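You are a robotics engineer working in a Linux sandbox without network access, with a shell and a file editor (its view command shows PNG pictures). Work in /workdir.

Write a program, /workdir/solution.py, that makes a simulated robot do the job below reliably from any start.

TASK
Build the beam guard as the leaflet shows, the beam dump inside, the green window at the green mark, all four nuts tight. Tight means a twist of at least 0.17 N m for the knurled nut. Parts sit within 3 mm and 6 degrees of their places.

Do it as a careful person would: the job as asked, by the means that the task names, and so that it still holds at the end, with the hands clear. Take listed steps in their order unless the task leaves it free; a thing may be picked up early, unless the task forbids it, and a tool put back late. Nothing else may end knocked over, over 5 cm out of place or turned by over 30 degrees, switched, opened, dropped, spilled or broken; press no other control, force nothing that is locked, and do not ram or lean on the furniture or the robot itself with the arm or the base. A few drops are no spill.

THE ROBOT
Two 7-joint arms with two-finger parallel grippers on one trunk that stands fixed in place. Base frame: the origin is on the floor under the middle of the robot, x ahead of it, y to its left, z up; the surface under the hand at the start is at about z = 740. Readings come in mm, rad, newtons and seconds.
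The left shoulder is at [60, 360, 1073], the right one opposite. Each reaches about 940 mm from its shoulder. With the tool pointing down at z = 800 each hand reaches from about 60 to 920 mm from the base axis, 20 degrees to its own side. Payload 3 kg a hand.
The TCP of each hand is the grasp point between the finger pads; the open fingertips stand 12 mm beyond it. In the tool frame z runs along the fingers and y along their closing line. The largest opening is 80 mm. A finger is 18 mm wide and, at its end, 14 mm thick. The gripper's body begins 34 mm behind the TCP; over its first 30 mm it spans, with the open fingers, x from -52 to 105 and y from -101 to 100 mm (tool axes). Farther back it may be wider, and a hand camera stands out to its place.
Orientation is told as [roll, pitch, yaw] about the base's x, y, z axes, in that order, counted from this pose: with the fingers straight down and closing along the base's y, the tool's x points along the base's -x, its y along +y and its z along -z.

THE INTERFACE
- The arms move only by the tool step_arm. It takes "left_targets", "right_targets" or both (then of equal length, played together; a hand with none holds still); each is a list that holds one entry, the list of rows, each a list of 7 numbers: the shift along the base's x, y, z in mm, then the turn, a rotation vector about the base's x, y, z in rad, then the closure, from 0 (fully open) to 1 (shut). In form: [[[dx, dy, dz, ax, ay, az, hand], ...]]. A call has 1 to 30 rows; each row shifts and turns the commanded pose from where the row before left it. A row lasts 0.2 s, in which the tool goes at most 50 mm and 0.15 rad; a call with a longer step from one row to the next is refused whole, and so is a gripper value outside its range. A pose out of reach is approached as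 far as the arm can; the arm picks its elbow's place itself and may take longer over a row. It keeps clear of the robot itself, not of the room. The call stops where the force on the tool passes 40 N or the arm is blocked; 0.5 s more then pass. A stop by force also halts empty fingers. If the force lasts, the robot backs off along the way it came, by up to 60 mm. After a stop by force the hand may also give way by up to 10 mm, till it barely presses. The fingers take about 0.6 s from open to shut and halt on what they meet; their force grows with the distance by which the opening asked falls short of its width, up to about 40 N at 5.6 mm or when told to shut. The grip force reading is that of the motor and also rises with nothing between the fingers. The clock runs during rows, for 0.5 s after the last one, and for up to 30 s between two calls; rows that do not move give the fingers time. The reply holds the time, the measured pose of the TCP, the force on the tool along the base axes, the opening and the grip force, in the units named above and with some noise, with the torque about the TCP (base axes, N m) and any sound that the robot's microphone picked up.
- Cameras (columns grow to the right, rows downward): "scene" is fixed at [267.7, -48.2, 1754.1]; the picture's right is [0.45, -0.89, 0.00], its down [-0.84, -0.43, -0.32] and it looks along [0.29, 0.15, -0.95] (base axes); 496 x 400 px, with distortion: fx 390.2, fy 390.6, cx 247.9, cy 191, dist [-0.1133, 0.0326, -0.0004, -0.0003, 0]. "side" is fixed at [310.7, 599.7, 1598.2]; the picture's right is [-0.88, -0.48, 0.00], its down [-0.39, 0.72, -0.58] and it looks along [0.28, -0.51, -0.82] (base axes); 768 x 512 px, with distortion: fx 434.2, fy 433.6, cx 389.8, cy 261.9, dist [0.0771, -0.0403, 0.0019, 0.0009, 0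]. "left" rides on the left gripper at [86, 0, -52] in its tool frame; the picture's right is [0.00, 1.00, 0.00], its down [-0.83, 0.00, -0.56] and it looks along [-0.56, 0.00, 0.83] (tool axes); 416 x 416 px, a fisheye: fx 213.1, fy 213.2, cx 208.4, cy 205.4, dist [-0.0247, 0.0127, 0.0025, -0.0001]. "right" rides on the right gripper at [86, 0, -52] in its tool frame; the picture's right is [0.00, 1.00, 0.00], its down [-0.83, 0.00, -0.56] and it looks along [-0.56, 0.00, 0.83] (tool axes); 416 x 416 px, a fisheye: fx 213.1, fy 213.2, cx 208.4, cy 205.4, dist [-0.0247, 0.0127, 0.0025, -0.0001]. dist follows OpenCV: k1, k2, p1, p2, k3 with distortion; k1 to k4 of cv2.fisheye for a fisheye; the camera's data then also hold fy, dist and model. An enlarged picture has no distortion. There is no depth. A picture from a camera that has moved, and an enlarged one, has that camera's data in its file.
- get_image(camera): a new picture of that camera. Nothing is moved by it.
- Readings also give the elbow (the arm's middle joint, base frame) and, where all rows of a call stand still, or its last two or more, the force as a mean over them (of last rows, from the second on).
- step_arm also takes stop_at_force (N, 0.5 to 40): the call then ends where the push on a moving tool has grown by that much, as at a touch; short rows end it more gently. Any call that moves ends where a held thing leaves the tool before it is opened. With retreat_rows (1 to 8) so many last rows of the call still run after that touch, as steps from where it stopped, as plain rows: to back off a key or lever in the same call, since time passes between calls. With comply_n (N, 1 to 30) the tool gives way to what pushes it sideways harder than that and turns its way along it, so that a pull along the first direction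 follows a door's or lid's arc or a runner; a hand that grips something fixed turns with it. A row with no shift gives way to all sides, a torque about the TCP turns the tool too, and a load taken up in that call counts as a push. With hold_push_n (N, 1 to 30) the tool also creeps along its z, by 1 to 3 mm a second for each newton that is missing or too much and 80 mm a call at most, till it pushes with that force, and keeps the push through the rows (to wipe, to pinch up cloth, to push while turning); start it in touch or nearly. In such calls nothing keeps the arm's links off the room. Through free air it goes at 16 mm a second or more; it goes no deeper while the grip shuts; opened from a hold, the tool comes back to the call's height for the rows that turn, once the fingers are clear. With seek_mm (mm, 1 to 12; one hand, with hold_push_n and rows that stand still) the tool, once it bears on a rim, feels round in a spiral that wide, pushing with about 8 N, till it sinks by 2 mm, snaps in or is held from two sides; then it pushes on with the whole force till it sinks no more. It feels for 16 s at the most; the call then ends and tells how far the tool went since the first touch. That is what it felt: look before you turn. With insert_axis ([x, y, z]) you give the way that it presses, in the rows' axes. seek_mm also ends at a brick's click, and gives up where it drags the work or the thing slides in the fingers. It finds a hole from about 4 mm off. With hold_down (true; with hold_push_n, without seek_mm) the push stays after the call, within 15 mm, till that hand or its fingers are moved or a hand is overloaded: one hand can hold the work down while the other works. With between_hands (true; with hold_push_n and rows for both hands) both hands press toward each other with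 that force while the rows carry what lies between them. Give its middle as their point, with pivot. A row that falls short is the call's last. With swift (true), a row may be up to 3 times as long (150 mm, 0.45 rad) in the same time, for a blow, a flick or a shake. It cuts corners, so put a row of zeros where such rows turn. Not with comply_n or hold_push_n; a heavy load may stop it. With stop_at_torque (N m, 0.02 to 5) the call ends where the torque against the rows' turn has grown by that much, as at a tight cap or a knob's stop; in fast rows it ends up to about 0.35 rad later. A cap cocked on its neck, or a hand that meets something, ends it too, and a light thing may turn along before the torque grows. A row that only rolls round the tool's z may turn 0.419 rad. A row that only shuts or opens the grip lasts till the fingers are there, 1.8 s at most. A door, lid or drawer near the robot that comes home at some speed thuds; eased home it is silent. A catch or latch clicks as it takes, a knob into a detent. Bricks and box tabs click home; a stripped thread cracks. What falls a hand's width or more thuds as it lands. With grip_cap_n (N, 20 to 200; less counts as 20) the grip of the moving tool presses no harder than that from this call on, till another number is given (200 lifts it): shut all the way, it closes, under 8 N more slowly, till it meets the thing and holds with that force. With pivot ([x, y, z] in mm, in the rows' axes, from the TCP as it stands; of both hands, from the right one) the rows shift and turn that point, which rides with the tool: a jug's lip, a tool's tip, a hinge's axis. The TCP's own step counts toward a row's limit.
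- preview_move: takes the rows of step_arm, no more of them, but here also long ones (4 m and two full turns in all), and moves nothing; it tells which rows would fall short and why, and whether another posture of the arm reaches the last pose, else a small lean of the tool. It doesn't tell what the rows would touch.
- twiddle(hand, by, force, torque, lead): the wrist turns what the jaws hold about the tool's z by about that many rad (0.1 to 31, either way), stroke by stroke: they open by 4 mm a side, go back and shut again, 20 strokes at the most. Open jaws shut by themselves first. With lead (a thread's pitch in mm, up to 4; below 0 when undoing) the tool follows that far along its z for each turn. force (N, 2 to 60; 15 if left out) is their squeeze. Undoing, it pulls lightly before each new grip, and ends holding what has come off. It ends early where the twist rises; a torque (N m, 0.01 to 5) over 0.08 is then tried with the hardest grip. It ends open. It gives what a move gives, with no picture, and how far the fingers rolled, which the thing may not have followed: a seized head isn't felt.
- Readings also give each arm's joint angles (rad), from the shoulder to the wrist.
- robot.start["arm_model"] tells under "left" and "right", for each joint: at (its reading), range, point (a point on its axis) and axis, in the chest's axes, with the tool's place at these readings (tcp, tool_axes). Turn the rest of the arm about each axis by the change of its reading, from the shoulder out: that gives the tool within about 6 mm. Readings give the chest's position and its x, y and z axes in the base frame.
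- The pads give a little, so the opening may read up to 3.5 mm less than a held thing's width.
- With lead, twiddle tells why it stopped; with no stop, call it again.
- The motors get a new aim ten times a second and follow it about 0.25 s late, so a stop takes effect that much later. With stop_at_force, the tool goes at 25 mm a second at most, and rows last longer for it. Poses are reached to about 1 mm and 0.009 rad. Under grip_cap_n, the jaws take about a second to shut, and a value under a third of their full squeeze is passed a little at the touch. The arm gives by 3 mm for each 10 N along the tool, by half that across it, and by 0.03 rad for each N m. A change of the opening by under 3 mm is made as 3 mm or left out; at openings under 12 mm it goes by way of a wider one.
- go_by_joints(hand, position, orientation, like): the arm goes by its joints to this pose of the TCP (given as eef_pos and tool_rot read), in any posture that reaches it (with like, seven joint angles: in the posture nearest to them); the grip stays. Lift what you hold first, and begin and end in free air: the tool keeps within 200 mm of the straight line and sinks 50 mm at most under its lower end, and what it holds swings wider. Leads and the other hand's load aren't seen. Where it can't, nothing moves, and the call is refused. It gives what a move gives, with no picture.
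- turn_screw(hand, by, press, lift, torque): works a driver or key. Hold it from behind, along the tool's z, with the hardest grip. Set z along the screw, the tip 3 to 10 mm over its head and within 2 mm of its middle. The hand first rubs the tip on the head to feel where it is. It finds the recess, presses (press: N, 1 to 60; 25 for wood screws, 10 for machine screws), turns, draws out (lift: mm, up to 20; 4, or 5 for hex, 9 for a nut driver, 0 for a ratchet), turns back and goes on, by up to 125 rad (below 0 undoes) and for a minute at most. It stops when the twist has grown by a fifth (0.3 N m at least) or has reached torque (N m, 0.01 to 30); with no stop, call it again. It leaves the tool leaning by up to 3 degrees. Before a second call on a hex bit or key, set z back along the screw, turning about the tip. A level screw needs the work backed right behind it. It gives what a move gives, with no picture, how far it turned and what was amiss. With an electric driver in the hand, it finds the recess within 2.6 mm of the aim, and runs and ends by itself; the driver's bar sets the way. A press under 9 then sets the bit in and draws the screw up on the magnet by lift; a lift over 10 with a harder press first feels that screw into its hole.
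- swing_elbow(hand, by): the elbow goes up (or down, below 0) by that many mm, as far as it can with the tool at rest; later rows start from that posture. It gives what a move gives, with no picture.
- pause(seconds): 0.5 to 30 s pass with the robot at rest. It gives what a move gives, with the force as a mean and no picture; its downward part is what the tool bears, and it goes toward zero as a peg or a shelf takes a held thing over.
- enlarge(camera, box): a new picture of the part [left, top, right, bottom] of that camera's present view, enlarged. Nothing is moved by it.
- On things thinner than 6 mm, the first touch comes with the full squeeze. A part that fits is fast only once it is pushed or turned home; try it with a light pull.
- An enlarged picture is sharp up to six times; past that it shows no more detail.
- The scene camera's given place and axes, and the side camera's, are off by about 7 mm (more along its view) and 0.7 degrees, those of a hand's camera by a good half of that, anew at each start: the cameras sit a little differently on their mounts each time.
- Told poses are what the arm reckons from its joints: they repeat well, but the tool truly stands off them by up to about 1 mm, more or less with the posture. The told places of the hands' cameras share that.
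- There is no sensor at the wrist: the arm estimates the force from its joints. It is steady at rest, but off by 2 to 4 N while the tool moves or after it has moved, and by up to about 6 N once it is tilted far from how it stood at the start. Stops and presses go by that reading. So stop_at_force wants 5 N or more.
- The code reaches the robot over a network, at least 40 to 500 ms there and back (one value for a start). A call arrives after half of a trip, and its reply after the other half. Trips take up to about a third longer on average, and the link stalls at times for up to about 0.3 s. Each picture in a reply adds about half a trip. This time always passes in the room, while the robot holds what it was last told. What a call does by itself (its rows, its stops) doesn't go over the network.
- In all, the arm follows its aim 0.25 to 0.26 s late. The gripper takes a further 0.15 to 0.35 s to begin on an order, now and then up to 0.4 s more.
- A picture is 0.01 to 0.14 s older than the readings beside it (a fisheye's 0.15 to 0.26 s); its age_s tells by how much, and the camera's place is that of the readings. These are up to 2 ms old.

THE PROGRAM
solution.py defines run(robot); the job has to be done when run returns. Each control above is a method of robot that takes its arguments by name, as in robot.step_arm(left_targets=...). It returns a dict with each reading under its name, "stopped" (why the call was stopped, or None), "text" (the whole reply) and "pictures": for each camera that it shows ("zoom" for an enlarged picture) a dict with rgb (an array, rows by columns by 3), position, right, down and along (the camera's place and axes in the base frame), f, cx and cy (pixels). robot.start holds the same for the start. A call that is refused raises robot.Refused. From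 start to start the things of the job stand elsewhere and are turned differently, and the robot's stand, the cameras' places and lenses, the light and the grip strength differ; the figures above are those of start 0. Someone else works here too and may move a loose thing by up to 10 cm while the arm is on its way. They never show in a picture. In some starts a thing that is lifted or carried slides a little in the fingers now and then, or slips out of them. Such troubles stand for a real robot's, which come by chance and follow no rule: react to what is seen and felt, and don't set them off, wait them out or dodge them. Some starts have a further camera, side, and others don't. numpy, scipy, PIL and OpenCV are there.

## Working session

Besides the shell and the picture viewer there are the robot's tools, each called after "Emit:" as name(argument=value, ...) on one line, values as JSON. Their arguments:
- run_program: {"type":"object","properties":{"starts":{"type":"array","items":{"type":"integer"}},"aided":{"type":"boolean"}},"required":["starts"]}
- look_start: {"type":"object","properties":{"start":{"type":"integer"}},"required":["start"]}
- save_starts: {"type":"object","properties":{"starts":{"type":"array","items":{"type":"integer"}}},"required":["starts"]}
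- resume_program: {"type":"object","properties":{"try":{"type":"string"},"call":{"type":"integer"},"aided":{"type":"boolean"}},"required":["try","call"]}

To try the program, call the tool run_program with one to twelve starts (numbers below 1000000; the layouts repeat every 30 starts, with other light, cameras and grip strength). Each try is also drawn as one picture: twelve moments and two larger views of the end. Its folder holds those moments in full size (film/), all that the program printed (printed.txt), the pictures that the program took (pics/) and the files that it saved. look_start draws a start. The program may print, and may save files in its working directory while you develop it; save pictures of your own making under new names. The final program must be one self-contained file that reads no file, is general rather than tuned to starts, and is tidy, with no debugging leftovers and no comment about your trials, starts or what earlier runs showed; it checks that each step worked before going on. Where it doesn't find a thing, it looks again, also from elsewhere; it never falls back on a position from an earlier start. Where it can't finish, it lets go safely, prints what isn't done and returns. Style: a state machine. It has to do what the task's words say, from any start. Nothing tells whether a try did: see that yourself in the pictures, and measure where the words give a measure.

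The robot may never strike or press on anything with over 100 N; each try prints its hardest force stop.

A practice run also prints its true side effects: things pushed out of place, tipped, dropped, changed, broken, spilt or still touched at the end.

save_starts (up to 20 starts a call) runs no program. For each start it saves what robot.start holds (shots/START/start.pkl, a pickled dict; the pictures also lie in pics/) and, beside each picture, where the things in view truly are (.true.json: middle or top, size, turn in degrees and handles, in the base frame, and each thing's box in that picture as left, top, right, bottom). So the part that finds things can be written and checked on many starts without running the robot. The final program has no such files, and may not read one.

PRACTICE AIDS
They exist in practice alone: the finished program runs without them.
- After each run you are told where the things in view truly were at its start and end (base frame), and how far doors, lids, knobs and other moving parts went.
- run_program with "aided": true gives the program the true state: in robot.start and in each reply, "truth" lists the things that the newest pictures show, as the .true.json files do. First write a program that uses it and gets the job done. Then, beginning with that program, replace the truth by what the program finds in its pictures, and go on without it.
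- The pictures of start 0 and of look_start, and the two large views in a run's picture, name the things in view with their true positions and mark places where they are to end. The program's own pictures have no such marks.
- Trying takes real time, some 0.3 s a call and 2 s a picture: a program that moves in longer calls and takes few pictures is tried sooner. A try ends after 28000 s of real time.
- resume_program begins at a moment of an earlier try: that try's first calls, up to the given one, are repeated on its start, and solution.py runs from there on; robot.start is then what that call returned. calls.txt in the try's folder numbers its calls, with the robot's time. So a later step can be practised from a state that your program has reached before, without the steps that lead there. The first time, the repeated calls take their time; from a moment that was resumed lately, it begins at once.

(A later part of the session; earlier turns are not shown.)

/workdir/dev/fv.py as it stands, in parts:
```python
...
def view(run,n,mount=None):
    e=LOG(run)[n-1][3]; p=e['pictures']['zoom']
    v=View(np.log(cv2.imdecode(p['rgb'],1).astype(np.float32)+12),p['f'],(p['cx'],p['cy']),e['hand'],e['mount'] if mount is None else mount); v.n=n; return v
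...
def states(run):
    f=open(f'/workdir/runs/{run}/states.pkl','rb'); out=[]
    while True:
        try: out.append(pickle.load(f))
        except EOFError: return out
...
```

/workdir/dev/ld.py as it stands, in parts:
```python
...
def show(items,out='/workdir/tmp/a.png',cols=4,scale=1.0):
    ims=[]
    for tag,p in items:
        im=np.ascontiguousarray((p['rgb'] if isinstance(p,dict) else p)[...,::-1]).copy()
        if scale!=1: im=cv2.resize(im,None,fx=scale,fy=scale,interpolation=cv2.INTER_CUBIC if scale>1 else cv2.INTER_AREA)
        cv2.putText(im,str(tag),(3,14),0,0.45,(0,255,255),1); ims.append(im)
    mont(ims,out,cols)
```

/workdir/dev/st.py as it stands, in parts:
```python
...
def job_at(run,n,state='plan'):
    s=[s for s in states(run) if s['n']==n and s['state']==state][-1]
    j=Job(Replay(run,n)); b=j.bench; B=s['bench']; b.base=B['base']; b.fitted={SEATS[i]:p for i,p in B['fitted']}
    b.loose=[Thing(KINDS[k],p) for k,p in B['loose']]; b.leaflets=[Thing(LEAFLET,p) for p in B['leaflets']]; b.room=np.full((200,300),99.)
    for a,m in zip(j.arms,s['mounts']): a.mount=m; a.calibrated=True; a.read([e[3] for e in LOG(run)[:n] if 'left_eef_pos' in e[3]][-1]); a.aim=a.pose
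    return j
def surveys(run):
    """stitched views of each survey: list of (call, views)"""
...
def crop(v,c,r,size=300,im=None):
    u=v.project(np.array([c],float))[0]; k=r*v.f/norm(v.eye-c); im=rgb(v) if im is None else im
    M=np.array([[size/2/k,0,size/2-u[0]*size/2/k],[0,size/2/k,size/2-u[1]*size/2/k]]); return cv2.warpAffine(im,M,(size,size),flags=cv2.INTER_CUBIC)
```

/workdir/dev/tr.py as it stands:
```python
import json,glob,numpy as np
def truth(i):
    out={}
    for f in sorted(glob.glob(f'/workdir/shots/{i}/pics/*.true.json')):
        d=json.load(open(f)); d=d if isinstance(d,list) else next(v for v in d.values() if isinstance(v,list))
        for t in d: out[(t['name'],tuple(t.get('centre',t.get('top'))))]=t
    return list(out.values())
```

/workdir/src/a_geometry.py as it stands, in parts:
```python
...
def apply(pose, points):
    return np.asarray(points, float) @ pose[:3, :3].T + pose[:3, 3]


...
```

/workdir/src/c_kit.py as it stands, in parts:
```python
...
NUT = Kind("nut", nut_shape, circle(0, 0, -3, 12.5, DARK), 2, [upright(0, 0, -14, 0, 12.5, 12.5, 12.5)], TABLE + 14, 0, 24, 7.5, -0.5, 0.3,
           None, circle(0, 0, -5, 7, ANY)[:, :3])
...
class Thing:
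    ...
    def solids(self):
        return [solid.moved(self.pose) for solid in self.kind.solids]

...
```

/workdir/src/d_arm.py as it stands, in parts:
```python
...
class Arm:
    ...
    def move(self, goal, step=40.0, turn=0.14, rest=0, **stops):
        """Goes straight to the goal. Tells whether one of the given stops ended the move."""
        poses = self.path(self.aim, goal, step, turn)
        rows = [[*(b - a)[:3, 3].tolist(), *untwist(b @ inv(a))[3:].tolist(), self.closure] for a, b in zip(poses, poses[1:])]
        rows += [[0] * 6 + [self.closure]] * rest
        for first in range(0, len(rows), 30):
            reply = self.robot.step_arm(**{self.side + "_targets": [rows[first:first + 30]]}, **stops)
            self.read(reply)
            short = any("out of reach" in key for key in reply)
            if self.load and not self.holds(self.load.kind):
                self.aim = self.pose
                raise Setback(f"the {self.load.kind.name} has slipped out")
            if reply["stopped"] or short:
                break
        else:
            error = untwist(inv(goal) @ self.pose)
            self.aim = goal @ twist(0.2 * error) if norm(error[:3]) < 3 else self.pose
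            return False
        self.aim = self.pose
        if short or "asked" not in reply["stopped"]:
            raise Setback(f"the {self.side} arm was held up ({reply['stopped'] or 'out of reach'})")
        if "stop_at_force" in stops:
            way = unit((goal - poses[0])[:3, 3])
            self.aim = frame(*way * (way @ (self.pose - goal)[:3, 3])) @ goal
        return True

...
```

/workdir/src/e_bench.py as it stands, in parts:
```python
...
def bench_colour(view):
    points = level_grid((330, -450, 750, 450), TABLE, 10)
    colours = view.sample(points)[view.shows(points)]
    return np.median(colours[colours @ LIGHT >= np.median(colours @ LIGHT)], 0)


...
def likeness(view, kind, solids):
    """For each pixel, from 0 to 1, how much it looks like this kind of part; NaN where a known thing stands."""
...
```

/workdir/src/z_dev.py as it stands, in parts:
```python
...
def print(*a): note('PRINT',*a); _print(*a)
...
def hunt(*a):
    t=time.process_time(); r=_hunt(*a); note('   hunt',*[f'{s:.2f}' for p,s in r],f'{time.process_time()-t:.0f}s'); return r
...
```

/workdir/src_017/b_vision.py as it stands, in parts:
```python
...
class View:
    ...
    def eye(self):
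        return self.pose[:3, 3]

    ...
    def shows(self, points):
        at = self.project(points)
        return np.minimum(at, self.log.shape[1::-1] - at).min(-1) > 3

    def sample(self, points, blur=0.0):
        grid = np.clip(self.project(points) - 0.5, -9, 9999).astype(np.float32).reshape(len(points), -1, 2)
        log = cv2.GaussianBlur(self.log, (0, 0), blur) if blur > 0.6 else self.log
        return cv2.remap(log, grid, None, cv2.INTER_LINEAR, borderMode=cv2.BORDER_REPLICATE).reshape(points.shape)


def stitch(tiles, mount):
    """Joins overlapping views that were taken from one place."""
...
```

```bash
cd /workdir/dev; ls; cat ed.py fv.py st.py; cat sv.py | head -60; cat t26.py; ls ../runs | tail -30
```

```text
arm0.py
base0.py
calls.py
core0.py
dr.py
ed.py
fit0.py
fv.py
ld.py
p1.py
p2.py
rp.py
st.py
sv.py
t1.py
t10.py
t11.py
t12.py
t13.py
t14.py
t15.py
t16.py
t17.py
t18.py
t19.py
t2.py
t20.py
t21.py
t22.py
t23.py
t24.py
t25.py
t26.py
t27.py
t3.py
t4.py
t5.py
t6.py
t7.py
t8.py
t9.py
tr.py
vis.py
def ed(name,*pairs):
    p='/workdir/src/'+name; s=open(p).read()
    for a,b in zip(pairs[::2],pairs[1::2]):
        if isinstance(a,tuple):
            i=s.index(a[0]); j=s.index(a[1],i) if a[1] else len(s); s=s[:i]+b+s[j:]
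        else:
            assert s.count(a)==1,(name,s.count(a),a); s=s.replace(a,b)
    open(p,'w').write(s)
from sv import *
KINDS={k.name:k for k in (BASE,DUMP,POST,PANEL,WINDOW,ROOF,NUT)}
_L={}
def LOG(run):
    if run not in _L: _L[run]=load('/workdir/runs/'+run)
    return _L[run]
def view(run,n,mount=None):
    e=LOG(run)[n-1][3]; p=e['pictures']['zoom']
    v=View(np.log(cv2.imdecode(p['rgb'],1).astype(np.float32)+12),p['f'],(p['cx'],p['cy']),e['hand'],e['mount'] if mount is None else mount); v.n=n; return v
def fits(run): return [(a,KINDS[k],ns,p,s,[Solid(*x) for x in sol]) for a,k,ns,p,s,sol in pickle.load(open(f'/workdir/runs/{run}/fits.pkl','rb'))]
def states(run):
    f=open(f'/workdir/runs/{run}/states.pkl','rb'); out=[]
    while True:
        try: out.append(pickle.load(f))
        except EOFError: return out
if __name__=='__main__':
    out=[]
    for arg in sys.argv[1:]:
        run,ns=arg.split(':'); F=fits(run)
        for n in map(int,ns.split(',')):
            v=view(run,n); f=[f for f in F if n in f[2]]
            out.append((f'{run[9:]}:{n} '+(f'{f[-1][0][6:]} {f[-1][4]:.2f}' if f else ''),draw(v,f[-1][1].shape,f[-1][3],solids=f[-1][5]) if f else rgb(v)))
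    show(out,cols=min(4,len(out)),scale=.9)
from rp import *
def job_at(run,n,state='plan'):
    s=[s for s in states(run) if s['n']==n and s['state']==state][-1]
    j=Job(Replay(run,n)); b=j.bench; B=s['bench']; b.base=B['base']; b.fitted={SEATS[i]:p for i,p in B['fitted']}
    b.loose=[Thing(KINDS[k],p) for k,p in B['loose']]; b.leaflets=[Thing(LEAFLET,p) for p in B['leaflets']]; b.room=np.full((200,300),99.)
    for a,m in zip(j.arms,s['mounts']): a.mount=m; a.calibrated=True; a.read([e[3] for e in LOG(run)[:n] if 'left_eef_pos' in e[3]][-1]); a.aim=a.pose
    return j
def surveys(run):
    """stitched views of each survey: list of (call, views)"""
    L=LOG(run); out=[]
    for s in states(run):
        if s['state']=='survey':
            ns=[i for i in range(s['n']+1,min(s['n']+45,len(L)+1)) if L[i-1][1]=='enlarge' and L[i-1][0]=='survey'][:16]
            if len(ns)<16: continue
            M=dict(zip(('left','right'),states(run)[-1]['mounts']))
            out.append((s['n'],[stitch([view(run,n) for n in ns[i:i+4]],M[L[ns[i]-1][2]['camera']]) for i in range(0,16,4)]))
    return out
def crop(v,c,r,size=300,im=None):
    u=v.project(np.array([c],float))[0]; k=r*v.f/norm(v.eye-c); im=rgb(v) if im is None else im
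    M=np.array([[size/2/k,0,size/2-u[0]*size/2/k],[0,size/2/k,size/2-u[1]*size/2/k]]); return cv2.warpAffine(im,M,(size,size),flags=cv2.INTER_CUBIC)
from ld import *
from tr import truth
import time
for f in ('a_geometry','b_vision','c_kit','d_arm','e_bench','f_plan'): exec(open(f'/workdir/src/{f}.py').read())
def told_pose(p):
    pose=frame(*p['position']); pose[:3,:3]=Rotation.from_matrix(np.column_stack([p[k] for k in('right','down','along')])).as_matrix(); return pose
def mk(p,mount=MOUNT): return View(np.log(p['rgb'].astype(np.float32)+12),p['f'],(p['cx'],p['cy']),told_pose(p)@inv(MOUNT),mount)
def survey(n):
    P=pics(f'/workdir/runs/007_start{n}','survey'); return [stitch([mk(p) for t,p in P[i:i+4]],MOUNT) for i in range(0,16,4)]
def rgb(v): return np.clip(np.exp(v.log)-12,0,255).astype(np.uint8)
def draw(v,shape,pose,col=(255,0,0),im=None,solids=(),r=12):
    im=rgb(v) if im is None else im
    P=apply(pose,shape(apply(inv(pose),v.eye))[:,:3])
    for s in solids: P=P[~s.hides(P,v.eye)]
    for u in v.project(P):
        if np.abs(u).max()<3000: cv2.circle(im,(int((u[0]-.5)*16),int((u[1]-.5)*16)),r,col,-1,cv2.LINE_AA,4)
    return im
def S(p): return np.r_[p[:3,3],np.degrees(Rotation.from_matrix(p[:3,:3]).as_euler('xyz'))]
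NAMES={BASE:'guard base',DUMP:'beam dump',POST:'slotted post',PANEL:'guard panel',WINDOW:'laser window',ROOF:'guard roof',NUT:'knurled nut'}
Kind.__repr__=lambda s:s.name
from st import *
def tip_shape(eye,r=2.6,dz=.5):
    rim=circle(0,0,ROD_TOP-dz,r,ANY,28)
    return np.vstack([flanks(0,0,ROD_TOP-12,ROD_TOP-1.5,3,eye,ANY,1.2),rim[rim[:,:2]@eye[:2]<0]])
out=[]
for run in sys.argv[1:]:
    L=LOG(run); F=fits(run); N=open(f'../runs/{run}/notes.txt').read().split('\n')
    for i,f in enumerate(F):
        if f[0]=='sight_base' and len(f[2])==2 and F[i+1][0]=='sight_load':
            v=view(run,f[2][1]); ld=F[i+1]
            rod=min((f[3]@frame(x,y) for x,y in RODS),key=lambda p:apart(p,v.hand))
            p,s=fit([v],tip_shape,rod,(2,2,0,0,0,0),FINE,f[5]); p2,s2=fit([v],tip_shape,at_height(rod,754),(2,2,0,0,0,0),FINE,f[5])
            n=f[2][1]; fe=next(l for l in N if l.split()[2:3]==['feel'] and int(l.split()[0])>n); m=int(fe.split()[0]); side=L[n-1][2]['camera']; e=L[m-1][3]
            H=frame(*e[side+'_eef_pos'],e[side+'_tool_rot'][2]); R=H[:2,:2].T
            inh=inv(v.hand)@ld[3]
            print(run[4:],n,ld[1],f'{f[4]:.2f} {s:.2f} z{rod[2,3]-754:.1f}','rod-hand: base',R@(rod-H)[:2,3],'local',R@(p-H)[:2,3],'754',R@(p2-H)[:2,3],'inh',inh[:2,3],'feel',fe.split()[3])
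            if len(out)<24 and i%3==0: out.append((str(n),crop(v,apply(p,[0,0,120]),14,170,draw(v,tip_shape,p))))
show(out,cols=8)
015_start10
015_start13
015_start14
015_start16
015_start2
015_start4
015_start5
015_start6
015_start8
015_start9
016_start1
016_start2
016_start5
016_start6
017_start0
017_start1
017_start10
017_start13
017_start14
017_start16
017_start19
017_start4
017_start5
017_start6
017_start8
017_start9
018_start11
018_start12
018_start2
018_start7
```

```bash
cd /workdir/runs; ls | cut -c1-3 | uniq -c | tr '\n' ' '; echo; for d in 01[2-8]_*; do s=$(grep -h "slipped out" $d/printed.txt | sed 's/: the / /; s/ has slipped out//' | tr '\n' ';'); echo "$d $s"; done | awk 'NF>1' | cut -c1-150; ls -d 01[2-8]_* | wc -l
```

```text
      1 003       1 004       1 005       1 006      10 007       1 008       1 009       1 010       1 011       1 012       1 013       3 014      12 015       4 016      12 017       4 018 
018_start12 PICK post;
018_start7 INSERT nut;
37
```

```bash
cd /workdir; cat dev/t27.py | head -30; cat dev/t23.py | head -40; cat dev/t13.py | head -40; cat dev/rp.py | head -30; cat dev/ld.py
```

```text
from st import *
run='018_start7'; out=[]
n,V=surveys(run)[-1]
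out+=[('nut',crop(v,(526,8,747),70,260)) for v in V[:3]]
j=job_at(run,44)
for v in surveys(run)[0][1][2:]:
    im=rgb(v)
    for l in j.bench.leaflets: im=draw(v,leaflet_shape,l.pose,im=im,r=30)
    out.append(('leaf',cv2.resize(im,None,fx=.5,fy=.5,interpolation=cv2.INTER_AREA)))
print([S(l.pose).round() for l in j.bench.leaflets])
show(out,cols=5)
from st import *
out=[]
for run,c,k,kind in(('017_start13',(473,-74,790),1+1,POST),('017_start19',(428,-340,755),1,POST),('017_start5',(666,-32,772),1,DUMP),('014_start1',None,-1,DUMP),('017_start6',(486,105,747),-1,NUT)):
    n,V=surveys(run)[k]
    s=[s for s in states(run) if s['n']>n and s['state']=='plan'][0]; j=job_at(run,s['n']); b=j.bench
    if c is None: c=b.base[:3,3]
    b.loose=[t for t in b.loose if not(t.kind is kind and norm(t.pose[:2,3]-c[:2])<60)]
    t=time.time(); R=hunt(V,kind,(c[0]-200,c[1]-200,c[0]+200,c[1]+200),b.solids()); print(run,f'{time.time()-t:.0f}s',*[(apply(p,kind.middle).round(),round(np.degrees(tilt_of(p))),round(float(s),2)) for p,s in R[:3]])
    v=min(V,key=lambda v:norm(v.project(np.array([c],float))[0]-np.array(v.log.shape[1::-1])/2))
    out+=[(run[4:],crop(v,c,100,240,draw(v,kind.shape,R[0][0]) if R else None)),('like',crop(v,c,100,240,np.dstack([(np.nan_to_num(likeness(v,kind,b.solids()),nan=.5)*255).astype(np.uint8)]*3)))]
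show(out,cols=5)
from sv import *
class R:
    def __init__(s,n): s.start=pickle.load(open(f'/workdir/shots/{n}/start.pkl','rb'))
for n in map(int,sys.argv[1:]):
    V=survey(n); T=truth(n); B=Bench(); r=R(n); arms=[Arm(r,'left'),Arm(r,'right')]
    B.find_leaflets(V); B.find_base(V); B.map_room(V); B.find_parts(V); P=Planner(B,arms)
    for th in B.loose:
        t=min((t for t in T if t['name']==NAMES[th.kind]),key=lambda t:norm(th.pose[:2,3]-t['centre'][:2]))
        if t['tilt']<20: th.pose=frame(*t['centre'][:2],t['foot_top_z'][1],np.radians(t['yaw']))
    t=[t for t in T if t['name']=='guard base'][0]; B.base=frame(*t['centre'][:2],754,np.radians(t['yaw']))
    print('==',n,'out of reach',round(P.pull_needed()),end=' | '); t0=time.time()
    for i in range(25):
        seats=next((x for x in([s for s in st if s not in B.fitted] for st in STEPS) if x),None)
        if not seats: break
        e=None
        if i<6 and (d:=P.pull_needed()) and not B.fitted and not hasattr(B,'pulled'):
            e=P.shifting(P.in_front_of_base(d))
            if not e: B.base=frame(-d)@B.base; B.pulled=1; print('PULL',end=' ')
        e=e or P.next_errand(seats)
        if not e: print('STUCK',seats[0].kind.name); break
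        k=e.thing.kind
        if e.seat:
            B.loose.remove(e.thing); B.fitted[e.seat]=e.seat.pose; print(k.name[-2]+e.arm.side[0],end="")
            if k is NUT: print('',[len(P.sweep(a,e.target,B.solids(guard=B.guard(fitted={s:p for s,p in B.fitted.items() if s is not e.seat})))) for a in arms],end='')
            print(end=', ')
        else:
            print(f'[shift {k.name} {e.arm.side[0]} {e.strain:.1f} {S(e.origin)[:2].round()}->{S(e.target)[:2].round()} hand {tilt_of(e.origin@e.grip):.2f} {tilt_of(e.target@e.grip):.2f} tip {tilt_of(e.target):.1f} z {e.target[2,3]-k.top:.0f}]',end=', '); e.thing.shifted=True; e.thing.pose=frame(*e.target[:2,3],k.top,yaw_of(e.target)) if tilt_of(e.target)<.5 else raised(e.target,-3)
    print(f'{time.time()-t0:.0f}s')
# replays a run's replies through the present sources
from fv import *
exec(open('/workdir/src/g_job.py').read())
class End(BaseException): pass
class Replay:
    class Refused(Exception): pass
    def __init__(s,run,first=0):
        n=int(run.split('start')[1]); s.start=pickle.load(open(f'/workdir/shots/{n%30}/start.pkl','rb')); s.log=LOG(run); s.n=first
    def __getattr__(s,name):
        def call(**k):
            if s.n>=len(s.log) or s.log[s.n][1]!=name: raise End()
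            e=s.log[s.n][3]; s.n+=1
            return {**e,'pictures':{c:{**p,'rgb':cv2.imdecode(p['rgb'],1)} for c,p in e['pictures'].items()}}
        return call
if __name__=='__main__':
  for run in sys.argv[1:]:
    j=Job(Replay(run)); t=time.time()
    try:
        j.survey(); T=truth(int(run.split('start')[1])%30); t1=time.time()
        out=[]
        for th in j.bench.loose:
            c=apply(th.pose,[0,0,-(th.kind.top-TABLE)/2 if th.kind not in(PANEL,WINDOW) else -52])
            d=min(np.abs(np.array(x.get('centre',x.get('top')))-c).max() for x in T if x['name']==NAMES[th.kind])
            if d>2.5 or tilt_of(th.pose)>.1: out.append(f'{th.kind.name}{S(th.pose)[[0,1,2,4]].round()} {d:.1f}')
        s=j.plan(); print(run,len(j.bench.loose),out,s.name,j.errand and j.errand.thing.kind.name,f'{t1-t:.0f}s {time.time()-t1:.0f}s',flush=True)
    except End: print(run,'end',j.robot.n)
import pickle,cv2,glob,sys,numpy as np
sys.path.insert(0,'/workdir'); sys.path.insert(0,'/workdir/dev')
from mont import mont
np.set_printoptions(suppress=True,precision=2,linewidth=200)
def rundir(run): return glob.glob(f'/workdir/runs/{int(run):03d}_*')[0] if not isinstance(run,str) else run
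def load(run): return pickle.load(open(rundir(run)+'/log.pkl','rb'))
def pics(run,pre=''):
    out=[]
    for tag,name,k,e in load(run):
        for c,p in e['pictures'].items():
            if str(tag).startswith(pre): out.append((tag,{**p,'rgb':cv2.imdecode(p['rgb'],1),'camera':k.get('camera')}))
    return out
def show(items,out='/workdir/tmp/a.png',cols=4,scale=1.0):
    ims=[]
    for tag,p in items:
        im=np.ascontiguousarray((p['rgb'] if isinstance(p,dict) else p)[...,::-1]).copy()
        if scale!=1: im=cv2.resize(im,None,fx=scale,fy=scale,interpolation=cv2.INTER_CUBIC if scale>1 else cv2.INTER_AREA)
        cv2.putText(im,str(tag),(3,14),0,0.45,(0,255,255),1); ims.append(im)
    mont(ims,out,cols)
```

```bash
cd /workdir/runs; for d in 01[2-8]_*; do s=$(grep -hi "slip\|dropped\|lost" $d/printed.txt $d/notes.txt 2>/dev/null | cut -c1-70 | sort -u | head -3| tr '\n' ';'); echo "$d $s"; done | awk 'NF>1' | cut -c1-200; ls 018_start7; ls 018_start7/pics | wc -l; du -sh . ; df -h /workdir | tail -1
```

```text
018_start12 351 665 PRINT PICK: the post has slipped out;PICK: the post has slipped out;
018_start7 499 752 PRINT INSERT: the nut has slipped out;INSERT: the nut has slipped out;
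calls.txt
film
film.png
fits.pkl
log.pkl
notes.txt
pics
printed.txt
solution.py
states.pkl
896
2.0G	.
/dev/vda        252G  3.5G   78G   5% /
```

```bash
cd /workdir/runs; for d in 01[2-8]_*; do s=$(grep -h "PRINT" $d/notes.txt 2>/dev/null | grep -vi "Not done\|is built\|stops" | cut -d' ' -f4- | cut -c1-50 | uniq | head -3| tr '\n' ';'); echo "$d $s"; done | awk 'NF>1' | cut -c1-170
```

```text
014_start0 INSERT: the right arm was held up (stopped in row ;RECOVER: the place for the blue panel is not free;PICK: the right arm was held up (stopped in row 4 ;
014_start1 SET_DOWN: the right arm was held up (stopped in ro;INSERT: the left arm was held up (stopped in row 9;PLAN: no beam dump is to be had;
014_start3 TIGHTEN: the base is not where it was seen;TIGHTEN: the nut is not to be seen in its place;PLAN: no nut is to be had;
016_start1 SET_DOWN: the right arm was held up (stopped in ro;EXERCISE no blue panel is to be had;
016_start2 EXERCISE no blue panel is to be had;
016_start5 EXERCISE no blue panel is to be had;
016_start6 INSERT: the left arm was held up (stopped in row 2;EXERCISE no blue panel is to be had;
017_start0 INSERT: the left arm was held up (stopped in row 1;INSERT: the right arm was held up (stopped in row ;
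017_start1 SET_DOWN: the right arm was held up (stopped in ro;TIGHTEN: a nut is not tight yet;PICK: the left arm was held up (out of reach);
017_start10 TIGHTEN: a nut is not tight yet;
017_start13 PICK: a post is not where it was seen;INSERT: the left arm was held up (stopped in row 6;PICK: the post is not where it was seen;
017_start14 TIGHTEN: a nut is not tight yet;
017_start16 PICK: the nut is not where it was seen;SET_DOWN: the left arm was held up (stopped in row;EXERCISE no post is to be had;
017_start19 SET_DOWN: the left arm was held up (stopped in row;PICK: the post is not where it was seen;EXERCISE no post is to be had;
017_start4 INSERT: the green window does not go in;EXERCISE no green window is to be had;
017_start5 INSERT: the left arm was held up (stopped in row 1;EXERCISE no beam dump is to be had;PICK: the fingers met something beside the nut;
017_start6 PICK: the right arm was held up (stopped in row 4 ;PICK: the fingers did not close on the nut;EXERCISE no nut is to be had;
017_start8 TIGHTEN: a nut is not tight yet;
017_start9 TIGHTEN: a nut is not tight yet;
018_start11 The nut is not where it was seen.;PLAN: no nut is to be had;
018_start12 PULL: the base is not where it was seen;PICK: the post has slipped out;INSERT: the nut does not go in;
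018_start2 PLAN: no blue panel is to be had;PLAN: no green window is to be had;The nut is not where it was seen.;
018_start7 PLAN: no blue panel is to be had;INSERT: the nut has slipped out;PICK: the hand met something on its way down;
```

```bash
cd /workdir/runs; awk '$1>=495' 018_start7/notes.txt | cut -c1-190 | head -50; echo; grep -n "nut" 018_start11/notes.txt | cut -c1-220 | head -24
```

```text
495 746    feel 0.0 [-0.6 -0.1 -0.2]
497 748 == INSERT
499 752 STOP stopped in row 7 (left hand): the held thing left the tool; the commanded pose is now the measured one
499 752 SOUND heard: thud
499 752 PRINT INSERT: the nut has slipped out
499 752 == RECOVER
504 762 == CHECK
506 768    base base 0.70 [ 581.08 -113.9   754.33   -0.    -89.52] d [0.19 0.33 0.33 0.02]
509 770    seat nut 0.07 [-61.27 -61.39 124.27   0.     0.   -75.  ]
509 770 == SEARCH
532 794    hunt 0.49 0.41 0.38 0.31 6s
532 794    strays nut [ 709. -124.  757.][180.  81. -11.] [694. 152. 884.][ -0.  64. 152.] [307. 155. 831.][  0.  35. 179.]
532 794 == PICK nut right [ 701.73 -122.93  755.51  180.     80.6   -10.55] -> [677.    90.   763.92  -0.    90.     0.  ] strain 14.4
537 807    loose nut 0.33 [ 702.59 -122.92  757.8    55.26 -179.94] d [ 3.31 -1.28 -1.94  0.04]
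537 807 == PICK nut right [ 702.59 -122.92  757.8     0.     55.27  178.47] -> [ 376.5   -43.94  755.5  -120.     90.      0.  ] strain 12.5
542 812    loose nut 0.64 [ 703.56 -122.68  768.49   67.4   176.99] d [ 0.01 -0.06  0.22  0.  ]
542 812 == PICK nut right [ 703.76 -122.74  768.42    0.     67.4   176.99] -> [386.06 -46.5  755.5  -30.    90.     0.  ] strain 11.3
547 818    loose nut 0.74 [ 704.04 -122.55  770.87   69.41  177.33] d [-0.    0.01  0.17  0.  ]
555 831    feel 13.0 [-1.7 -0.2  4.6]
555 831 PRINT PICK: the hand met something on its way down
555 831 == RECOVER
560 841 == SURVEY
580 855    parts nut[288  11 753   0] nut[328  80 753   0] nut[523  10 749  40] nut[ 372 -241  755    0] leaf [1049.  159.    1.] [788. 519.  -0.] [1050. -605.    0.]
580 855 == PICK nut right [ 328.35   79.69  753.      0.      0.   -165.  ] -> [ 643.34 -175.73  885.04    0.      0.    105.46] strain 3.1
584 871    base base 0.81 [ 580.89 -114.3   754.07   -0.    -89.53] d [0.08 0.03 0.07 0.02]
589 878    loose nut 0.91 [328.51  80.03 753.32   0.     0.  ] d [0.15 0.34 0.32 0.  ]
591 885    feel 0.0 [1.5 0.4 2.3]
595 888    loose nut 0.81 [328.66  80.15 753.37  -0.    -0.  ] d [-1.76 -2.38 -7.95 -0.  ]
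597 892    feel 0.0 [0.6 0.5 1.4]
599 895 == INSERT
604 902    base base 0.78 [ 580.88 -113.35  753.23   -0.    -89.4 ] d [-0.95 -0.   -0.77  0.12]
605 902    load nut 0.89 [ 1.4  -0.31 -1.27 -0.14  1.22  0.14]
612 911    feel 2.4 [1.3 0.  2.2]
614 914 == CHECK
616 916    base base 0.81 [ 580.51 -114.02  753.34   -0.    -89.58] d [ 0.66 -0.38 -0.66 -0.18]
619 918    seat nut 0.81 [  62.06   62.87  129.71    0.      0.   -165.  ]
619 918 == TIGHTEN
622 922    base base 0.61 [ 582.31 -114.85  753.45   -0.    -89.46] d [ 0.85  1.79 -0.55  0.12]
625 924    seat nut 0.66 [  61.25   60.6   130.     -0.     -0.   -165.  ]
630 932    feel 0.0 [ 0.9 -0.6  2.7]
633 937    stroke False roll -2.51 q7 1.063 z 885.3 gap 24.0 grip 40.6 [ 0.6 -0.2  0.7]
638 948    stroke False roll -2.52 q7 1.07 z 884.5 gap 23.6 grip 40.9 [-0.5 -2.5  1.1]
643 959    stroke False roll -2.52 q7 1.068 z 883.5 gap 24.0 grip 40.9 [-0.6 -1.3  0.7]
648 971    stroke False roll -2.51 q7 1.059 z 882.5 gap 23.6 grip 40.5 [ 2.  -1.5  1.8]
653 982    stroke False roll -2.52 q7 1.07 z 882.4 gap 23.6 grip 41.2 [-3.1 -1.4  1. ]
658 993    stroke False roll -2.52 q7 1.061 z 880.8 gap 24.0 grip 40.8 [ 0.  -0.8 -0.4]
663 1004    stroke False roll -2.52 q7 1.063 z 880.6 gap 23.6 grip 40.7 [-2.8 -2.8  0.7]
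668 1015    stroke True roll -1.12 q7 -0.288 z 879.7 gap 24.0 grip 41.0 [ 2.  -3.2  0.7]
673 1024    stroke True roll 2.22 q7 -3.382 z 879.9 gap 24.0 grip 40.8 [ 2.3 -0.9  1.2]
678 1028    base base 0.57 [ 582.44 -115.05  754.45   -0.    -89.69] d [ 0.2   0.13  0.45 -0.23]

5:44 73    parts post[536 165 850   0] post[ 413 -244  851    0] post[ 277 -108  851    0] post[ 385 -316  850    0] anel[ 615 -237  848    0] anel[ 572 -238  849    0] anel[ 491 -241  851    0] ndow[ 530 -239  849    0]
6:44 73 == PICK nut right [410.81 -54.93 747.55   0.    84.01   0.58] -> [330.   87.  755.5 -90.   90.    0. ] strain 9.2
7:49 100    loose nut 0.65 [409.85 -56.71 752.14  88.26   0.68] d [-5.31 -1.72 -1.    0.02]
8:49 100 == PICK nut right [409.85 -56.71 752.14 -83.31 -74.9  -95.43] -> [330.   73.  755.5  90.  -90.    0. ] strain 12.6
9:54 111    loose nut 0.65 [ 409.07  -56.57  750.16   87.57 -179.82] d [ 1.77  0.27 -0.78 -0.01]
11:60 124    loose nut 0.71 [ 409.23  -56.66  752.07   89.59 -178.61] d [-1.92 -0.09  0.07 -0.01]
14:67 139    load nut 0.93 [ -4.49   0.2   -9.97  -2.66 -86.08   2.68]
16:74 153 == PICK nut right [330.   73.  752.5  90.  -90.    0. ] -> [372.07  90.   778.4    0.   -17.19 180.  ] strain 12.0
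17:80 160    loose nut 0.72 [332.66  72.41 751.34  86.41  91.37] d [ 0.    0.03 -0.03 -0.  ]
19:84 170    loose nut 0.91 [332.35  72.14 752.18  85.47  91.21] d [ 0.04  0.02 -0.05  0.  ]
22:91 185    load nut 0.99 [ -5.38   0.16  -4.15   0.21 -68.73  -0.22]
146:437 776 == PICK nut left [ 342.34 -191.35  754.2     0.      0.    -60.  ] -> [ 459.11  -19.53  884.59    0.     -0.   -126.68] strain 3.2
148:446 796    loose nut 0.93 [ 342.05 -191.48  755.     -0.      0.  ] d [ 0.87 -2.37 -7.2  -0.  ]
150:450 805    loose nut 0.83 [ 342.03 -191.51  754.7     0.      0.  ] d [ 2.86 -1.29 -8.29  0.  ]
154:460 820    load nut 0.91 [ 0.72 -0.1  -0.21 -0.03  3.87  0.16]
158:473 839    seat nut 0.84 [ -61.79   61.85  130.13   -0.      0.   -165.  ]
161:479 850    seat nut 0.70 [ -62.26   62.21  130.04   -0.     -0.   -165.  ]
175:543 982    seat nut 0.71 [ -62.45   62.27  123.82    0.     -0.   -165.  ]
176:543 982 == PICK nut right [370.  90. 754.   0.   0.  75.] -> [ 535.61 -116.46  884.29   -0.      0.     37.96] strain 3.4
178:552 1002 PRINT The nut is not where it was seen.
179:552 1002    loose nut 0.24 [358.06  88.46 739.09  -1.64   0.  ] d [-4.78  1.64  4.36 -0.  ]
182:573 1027    strays nut
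183:573 1027 == PICK nut left [285.04 -20.73 753.47   0.    -0.    -0.  ] -> [ 556.45   57.37  884.52    0.     -0.   -127.03] strain 3.5
185:583 1065    loose nut 0.92 [285.18 -20.88 753.97  -0.    -0.  ] d [ 0.14 -0.15  0.5  -0.  ]
```

```bash
cd /workdir/runs; awk '$1>=680' 018_start7/notes.txt | grep -v "stroke\|base base\|seat nut\|feel" | cut -c1-190 | head -50
```

```text
681 1030 == PICK nut right [288.22  11.37 753.48  -0.     0.   180.  ] -> [ 520.77 -177.38  884.45    0.      0.    105.31] strain 3.2
686 1038    loose nut 0.95 [288.65  11.71 754.27   0.     0.  ] d [-2.07  0.41 -7.21  0.  ]
692 1048    loose nut 0.82 [288.57  11.84 754.01  -0.74   0.  ] d [-0.08  0.13 -0.26  0.  ]
696 1056 == INSERT
701 1060    load nut 0.88 [ 2.56 -0.37 -2.02  0.01  0.4  -0.07]
706 1066 PRINT The nut stops 8 mm over its place.
712 1070    load nut 0.90 [ 2.59 -0.48 -2.08  0.01  0.33 -0.02]
717 1076 PRINT The nut stops 8 mm over its place.
723 1079    load nut 0.89 [ 2.62 -0.45 -2.    0.02  0.28  0.05]
730 1088 PRINT The nut stops 8 mm over its place.
736 1091    load nut 0.90 [ 2.66 -0.46 -2.07 -0.05  0.21  0.1 ]
741 1097 PRINT The nut stops 8 mm over its place.
747 1100    load nut 0.90 [ 2.69 -0.46 -2.1  -0.06  0.13  0.18]
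753 1108 PRINT The nut stops 7 mm over its place.
759 1112    load nut 0.91 [ 2.72 -0.46 -2.12 -0.04  0.09  0.32]
766 1120 PRINT The nut stops 8 mm over its place.
772 1124    load nut 0.90 [ 2.76 -0.46 -2.14  0.01 -0.01  0.44]
778 1131 PRINT The nut stops 7 mm over its place.
784 1134    load nut 0.89 [ 2.78 -0.47 -2.17  0.02 -0.07  0.54]
789 1141 PRINT The nut stops 7 mm over its place.
795 1144    load nut 0.89 [ 2.83 -0.47 -2.09 -0.02 -0.16  0.64]
800 1150 PRINT The nut stops 8 mm over its place.
806 1154    load nut 0.90 [ 2.87 -0.45 -2.15 -0.09 -0.24  0.68]
811 1160 PRINT The nut stops 7 mm over its place.
811 1160 PRINT INSERT: the nut does not go in
811 1160 == RECOVER
815 1165    load nut 0.84 [ 2.88 -0.43 -2.02 -0.05 -0.22  0.86]
828 1190 == SURVEY
848 1204    parts nut[524   9 749  36] nut[290  10 752   0] nut[ 371 -241  760    4] leaf [ 856. -123.    0.] [789. 515.  -0.]
848 1204 == PICK nut right [289.93  10.25 752.39  -0.     0.   150.  ] -> [340.  60. 757.   0.   0. 180.] strain 2.1
855 1228    loose nut 0.88 [290.1  10.9 753.4   0.   -0. ] d [-0.24  0.07  0.07  0.  ]
861 1239    loose nut 0.80 [290.06  11.06 753.28  -0.    -0.  ] d [-1.41  3.3  -8.05 -0.  ]
867 1248 == SET_DOWN
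870 1252    load nut 0.72 [ 0.4  -0.21 -0.5  -0.19  0.05  0.26]
877 1264 == PICK nut right [340.  60. 754.   0.   0. 180.] -> [519.24 -52.71 884.79   0.     0.   105.18] strain 3.1
885 1278    loose nut 0.91 [340.38  59.37 753.64  -0.   180.  ] d [-0.38  0.63 -0.36  0.  ]
889 1286    loose nut 0.82 [340.47  59.43 753.77   0.   180.  ] d [-0.09 -0.06  0.13  0.  ]
895 1295 == INSERT
900 1300    load nut 0.83 [ 1.37 -0.21 -0.42 -0.17  2.38  0.09]
907 1310 == CHECK
912 1313 == TIGHTEN
957 1381 == TIGHTEN
1007 1465 == PICK nut left [ 371.15 -240.7   759.74   -1.82   -3.14 -129.37] -> [ 519.23 -176.87  884.27    0.     -0.   -164.72] strain 4.7
1016 1487    loose nut 0.79 [ 369.82 -240.8   761.84   -4.5    20.23] d [-1.42  0.37  2.02 -0.35]
1020 1495    loose nut 0.77 [ 369.72 -240.19  763.18   -6.17   20.47] d [-0.22  0.26  1.35 -0.11]
1024 1502 == INSERT
1029 1505    load nut 0.63 [ 0.2   0.7   0.74 -0.04 -0.08  0.57]
1036 1515 == CHECK
1041 1518 == TIGHTEN
1082 1587 == TIGHTEN
```

```bash
cd /workdir/runs; awk '$1>=1082' 018_start7/notes.txt | grep -v "stroke\|base base\|seat nut\|feel" | cut -c1-190 | head -12; tail -2 018_start7/notes.txt | cut -c1-200; cd ../dev; cat > t28.py <<'E'
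from st import *
out=[]
run='018_start7'
for n in range(511,533):
    if LOG(run)[n-1][1]=='enlarge':
        v=view(run,n)
        if v.shows(np.array([[526,8,747.]]))[0]: out.append((f'7:{n}',crop(v,(526,8,747),30,200)))
for n,V in surveys(run)[-2:]:
    out+=[(f's{n}',crop(v,(526,8,747),30,200)) for v in V if v.shows(np.array([[526,8,747.]]))[0]]
out=out[:8]
run='018_start11'
for n in (47,49,52,54,60,80,84,550,552):
    if LOG(run)[n-1][1]=='enlarge':
        v=view(run,n); c=(409,-56,752) if n<70 else (332,79,752) if n<100 else (362,90,750)
        out.append((f'11:{n}',crop(v,c,35,200)))
for n in range(553,574):
    if LOG(run)[n-1][1]=='enlarge':
        v=view(run,n)
        if v.shows(np.array([[355,90,747.]]))[0]: out.append((f'11:{n}',crop(v,(355,90,747),60,200)))
show(out[:21],cols=7)
E
PYTHONPATH=. python3 t28.py
```

```text
1082 1587 == TIGHTEN
1129 1662 PRINT PLAN: no nut is to be had
1129 1662 == RECOVER
1133 1674 == SURVEY
1153 1688    parts nut[526   8 750   0] leaf [ 857. -122.    0.] [1047.  409.    1.]
1153 1688 PRINT PLAN: no nut is to be had
1153 1688 == RECOVER
1159 1711 == SURVEY
1179 1724    parts nut[526   7 750  13] leaf [ 856. -122.   -0.] [789. 520.  -0.] [1049. -599.   -0.]
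1179 1724 PRINT PLAN: no nut is to be had
1179 1724 == RECOVER
1185 1743 == SURVEY
1366 1977 == RECOVER
1372 1994 PRINT Not done: nut not fittedTraceback (most recent call last):
  File "/workdir/dev/t28.py", line 1, in <module>
    from st import *
  File "/workdir/dev/st.py", line 1, in <module>
    from rp import *
  File "/workdir/dev/rp.py", line 2, in <module>
    from fv import *
  File "/workdir/dev/fv.py", line 1, in <module>
    from sv import *
  File "/workdir/dev/sv.py", line 1, in <module>
    from ld import *
  File "/workdir/dev/ld.py", line 1, in <module>
    import pickle,cv2,glob,sys,numpy as np
ModuleNotFoundError: No module named 'cv2'
```

View /workdir/tmp/a.png

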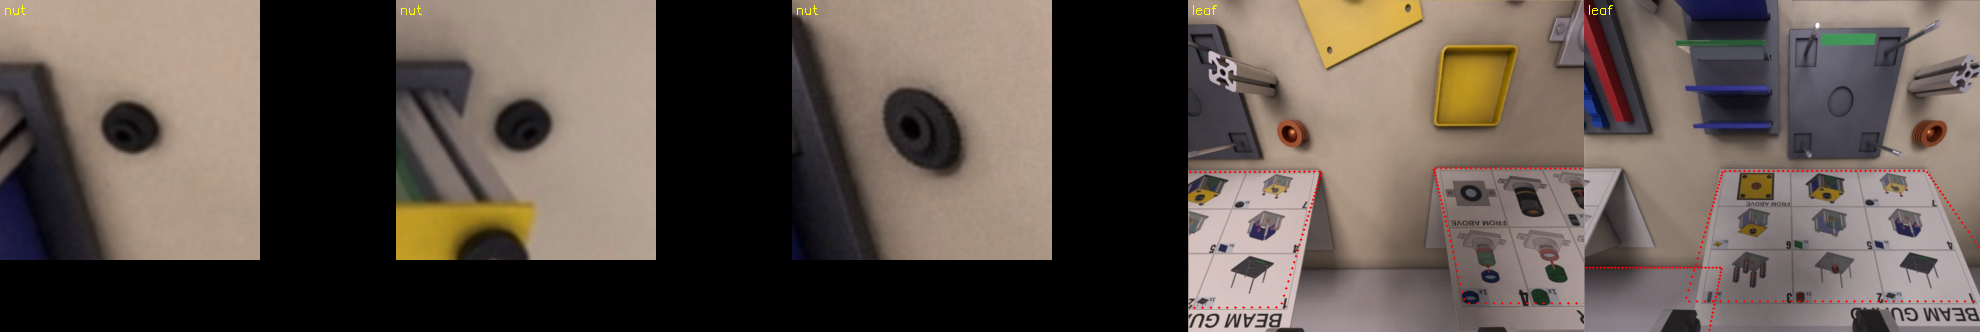

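```bash
cd /workdir/dev; python3 t28.py
```

```text
(no output)
```

View /workdir/tmp/a.png

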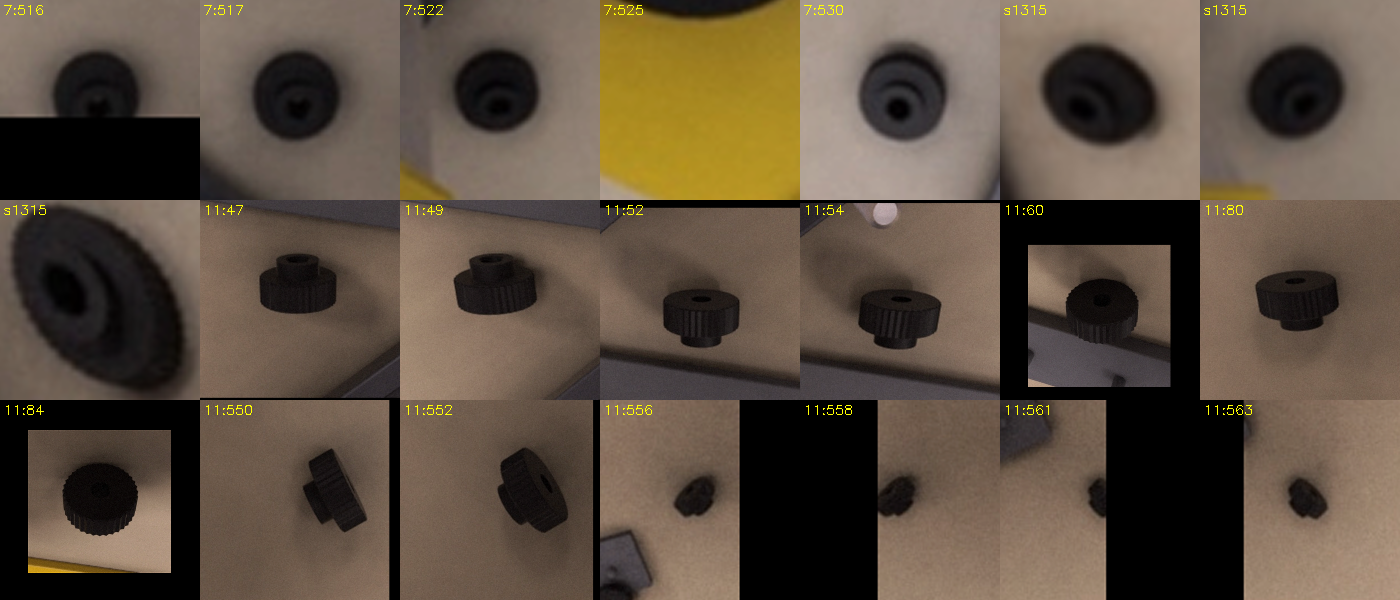

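```bash
cd /workdir/dev; cat > t29.py <<'E'
from st import *
run='018_start11'
L=LOG(run); ns=[n for n in range(553,574) if L[n-1][1]=='enlarge']
s=[s for s in states(run) if s['state']=='search'][0]; j=job_at(run,s['n'],'search'); b=j.bench
V=[stitch([view(run,n) for n in ns[i:i+4]],view(run,ns[0]).pose@np.eye(4) if 0 else L[ns[0]-1][3]['mount']) for i in range(0,16,4)]
c=(355,90,750); out=[]
for v in V:
    out+=[('',crop(v,c,120,300)),('like',crop(v,c,120,300,np.dstack([(np.nan_to_num(likeness(v,NUT,b.solids()),nan=.5)*255).astype(np.uint8)]*3)))]
    print(v.sample(np.array([[c]],float))[0,0]-bench_colour(v), bench_colour(v))
show(out,cols=4)
print([(apply(p,NUT.middle).round(),round(s,2)) for p,s in hunt(V,NUT,(150,-130,590,310),b.solids())])
E
python3 t29.py
```

```text
[-1.71 -1.72 -1.54] [5.2  5.05 4.89]
[-1.59 -1.55 -1.41] [5.23 5.07 4.92]
[-1.46 -1.49 -1.35] [5.22 5.07 4.92]
[-1.68 -1.66 -1.55] [5.14 4.98 4.84]
[(array([199., 133., 889.]), np.float64(0.3)), (array([183., 252., 883.]), np.float64(0.23))]
```

View /workdir/tmp/a.png

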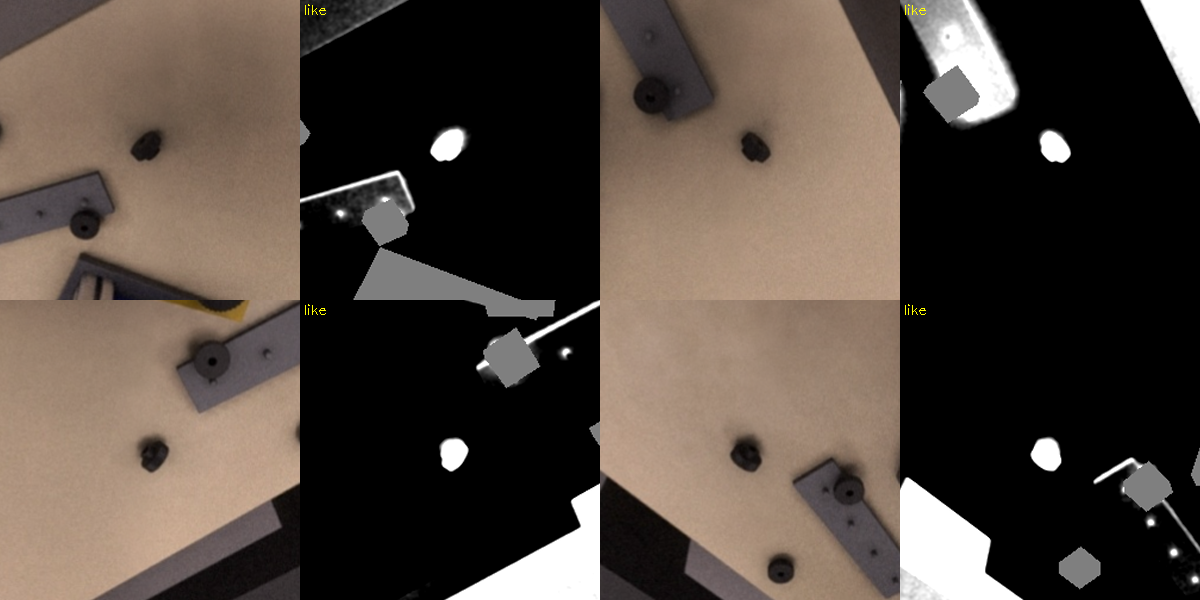

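```bash
cd /workdir/runs; for r in 018_start2 018_start7; do grep -n "anel\|ndow" $r/notes.txt | grep -v "load\|seat" | cut -c1-330 | head -16; echo; done; cd ../dev; python3 - <<'E'
from sv import *
for n in (2,7):
    print([ (t['name'][-5:],np.round(t['centre'],1).tolist(),t['yaw'],t['tilt']) for t in truth(n) if t['name'] in('guard panel','laser window')])
    print([ (t['name'],t['centre'],t.get('size')) for t in truth(n) if 'rack' in t['name']])
E
```

```text
5:44 56    parts post[340  46 850   0] post[664 276 850   0] post[380 -51 850   0] post[ 429 -171  851    0] anel[ 575 -176  849    0] anel[ 617 -179  848    0] anel[ 495 -173  850    0] ndow[ 533 -174  850    0] roof[446 296 771   0] dump[596 378 775   0] nut[412  91 763   0] nut[412  49 762   0] nut[412   6 762   0] nut[427 15
77:261 389 == PICK blue panel right [ 617.16 -178.77  848.39   -0.      0.     87.12] -> [550.5    4.63 858.02  -0.     0.     3.74] strain 7.0
79:270 405    loose anel 0.68 [ 616.78 -178.26  848.8     0.     86.48] d [ 0.49  0.41  0.4  -0.65]
81:276 412    loose anel 0.83 [ 616.69 -178.42  849.32   -0.     86.52] d [-0.11  0.07  0.08  0.  ]
90:300 446 == PICK blue panel right [ 574.5  -176.15  849.14    0.      0.     86.72] -> [541.7  128.43 856.67  -0.     0.     3.78] strain 8.1
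91:305 452    loose anel 0.69 [ 574.97 -176.16  848.31    0.03   86.99] d [-0.08 -0.01 -0.09 -0.  ]
93:309 456    loose anel 0.74 [ 574.71 -176.08  848.98    0.48   86.86] d [-0.    0.01  0.    0.  ]
102:334 492 PRINT PLAN: no blue panel is to be had
105:358 514    parts anel[ 494 -171  856    0] roof[446 296 771   0] nut[412   7 762   0] nut[412  49 762   0] nut[ 359 -290  751    6] nut[426 165 754  53] leaf [822.  -6.   8.] [ 840. -593.    1.] [840. 664.  -0.]
107:358 514    strays green window [ 517. -165.  849.][-6.  2. 86.]
110:381 551    strays green window [ 524. -173.  797.][ 89. -80.  -2.]
119:409 608 == PICK blue panel left [ 494.04 -171.42  855.67   -0.      0.    -93.06] -> [608.65  70.43 858.39  -0.    -0.   -86.14] strain 5.8
121:417 618    loose anel 0.70 [ 491.42 -171.81  849.33    0.25   86.7 ] d [-0.53  2.6  -6.34 -0.24]
122:417 618 == PICK blue panel left [ 491.42 -171.81  849.33    0.57   -0.25  -93.3 ] -> [608.41  70.42 858.12  -0.    -0.   -86.28] strain 8.0
123:422 623    loose anel 0.66 [ 491.5  -172.02  848.97    0.34   86.68] d [-0.21 -0.09 -0.36 -0.02]
125:428 630    loose anel 0.76 [ 491.43 -171.73  849.49    0.22   86.74] d [0.26 0.01 0.14 0.  ]

5:44 59    parts post[555  18 850   0] post[431  -6 850   0] post[ 454 -401  850    0] post[ 396 -303  849    0] anel[ 568 -285  849    0] anel[ 611 -285  848    0] anel[ 488 -285  847    0] ndow[ 527 -284  849    0] roof[438 166 771   0] dump[627  50 775   0] nut[288  12 753   0] nut[309 -47 753   5] nut[ 443 -105  753    7] nu
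86:292 453 == PICK blue panel right [ 610.72 -285.14  848.19   -0.     -0.     90.27] -> [ 581.32 -176.52  858.02   -0.      0.      0.62] strain 7.3
87:297 460    loose anel 0.72 [ 610.11 -284.97  849.1     0.07   90.11] d [ 0.17  0.61  0.92 -0.17]
89:301 464    loose anel 0.70 [ 610.35 -284.81  848.61   -0.14   90.1 ] d [ 0.17 -0.25 -0.49 -0.01]
98:325 500 == PICK blue panel right [ 568.49 -284.78  848.68   -0.     -0.     90.33] -> [580.03 -52.24 857.76  -0.     0.     0.58] strain 7.5
99:330 506    loose anel 0.60 [ 568.14 -285.16  849.49    0.32   90.08] d [-0.38  0.35  0.81 -0.25]
101:334 511    loose anel 0.60 [ 568.22 -285.05  849.3     0.22   90.2 ] d [ 0.11 -0.09 -0.19  0.13]
110:355 543 PRINT PLAN: no blue panel is to be had
113:379 566    parts anel[ 486 -287  845    2] ndow[ 527 -286  846    0] roof[438 166 768   0] nut[591 160 753   0] nut[288  11 754   3] nut[328  79 753   0] nut[ 370 -240  763    0] leaf [1048.  134.   -0.] [1050. -611.    1.]
114:379 566 == PICK blue panel right [ 485.68 -286.51  844.63   -1.75    1.54   89.58] -> [ 643.3  -113.95  857.71    0.      0.     90.4 ] strain 8.4
116:388 591    loose anel 0.64 [ 484.26 -284.99  848.05   -0.     90.22] d [ 0.01 -0.    0.02 -0.  ]
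118:393 597    loose anel 0.82 [ 484.36 -284.83  848.23   -0.12   90.16] d [ 0.06 -0.01  0.13 -0.  ]
127:417 631 == PICK green window right [ 527.25 -286.13  846.06   -0.      0.     90.14] -> [ 519.47 -114.93  858.11    0.      0.     90.5 ] strain 3.9
128:422 636    loose ndow 0.52 [ 526.33 -284.72  849.1    -0.38   90.18] d [1.4  0.92 3.04 0.05]
130:428 643    loose ndow 0.54 [ 526.18 -285.    849.34   -0.     89.89] d [-0.21  0.    0.01  0.  ]

[('panel', [617.0, -178.0, 798.0], -93.0, 0), ('panel', [491.0, -172.0, 798.0], -93.0, 0), ('panel', [575.0, -176.0, 798.0], -93.0, 0), ('indow', [533.0, -174.0, 798.0], -93.0, 0)]
[('panel rack', [554.0, -175.0, 753.0], [132.0, 160.0, 26.0])]
[('panel', [610.0, -285.0, 798.0], -90.0, 0), ('panel', [484.0, -285.0, 798.0], -90.0, 0), ('panel', [568.0, -285.0, 798.0], -90.0, 0), ('indow', [526.0, -285.0, 798.0], -90.0, 0)]
[]
```

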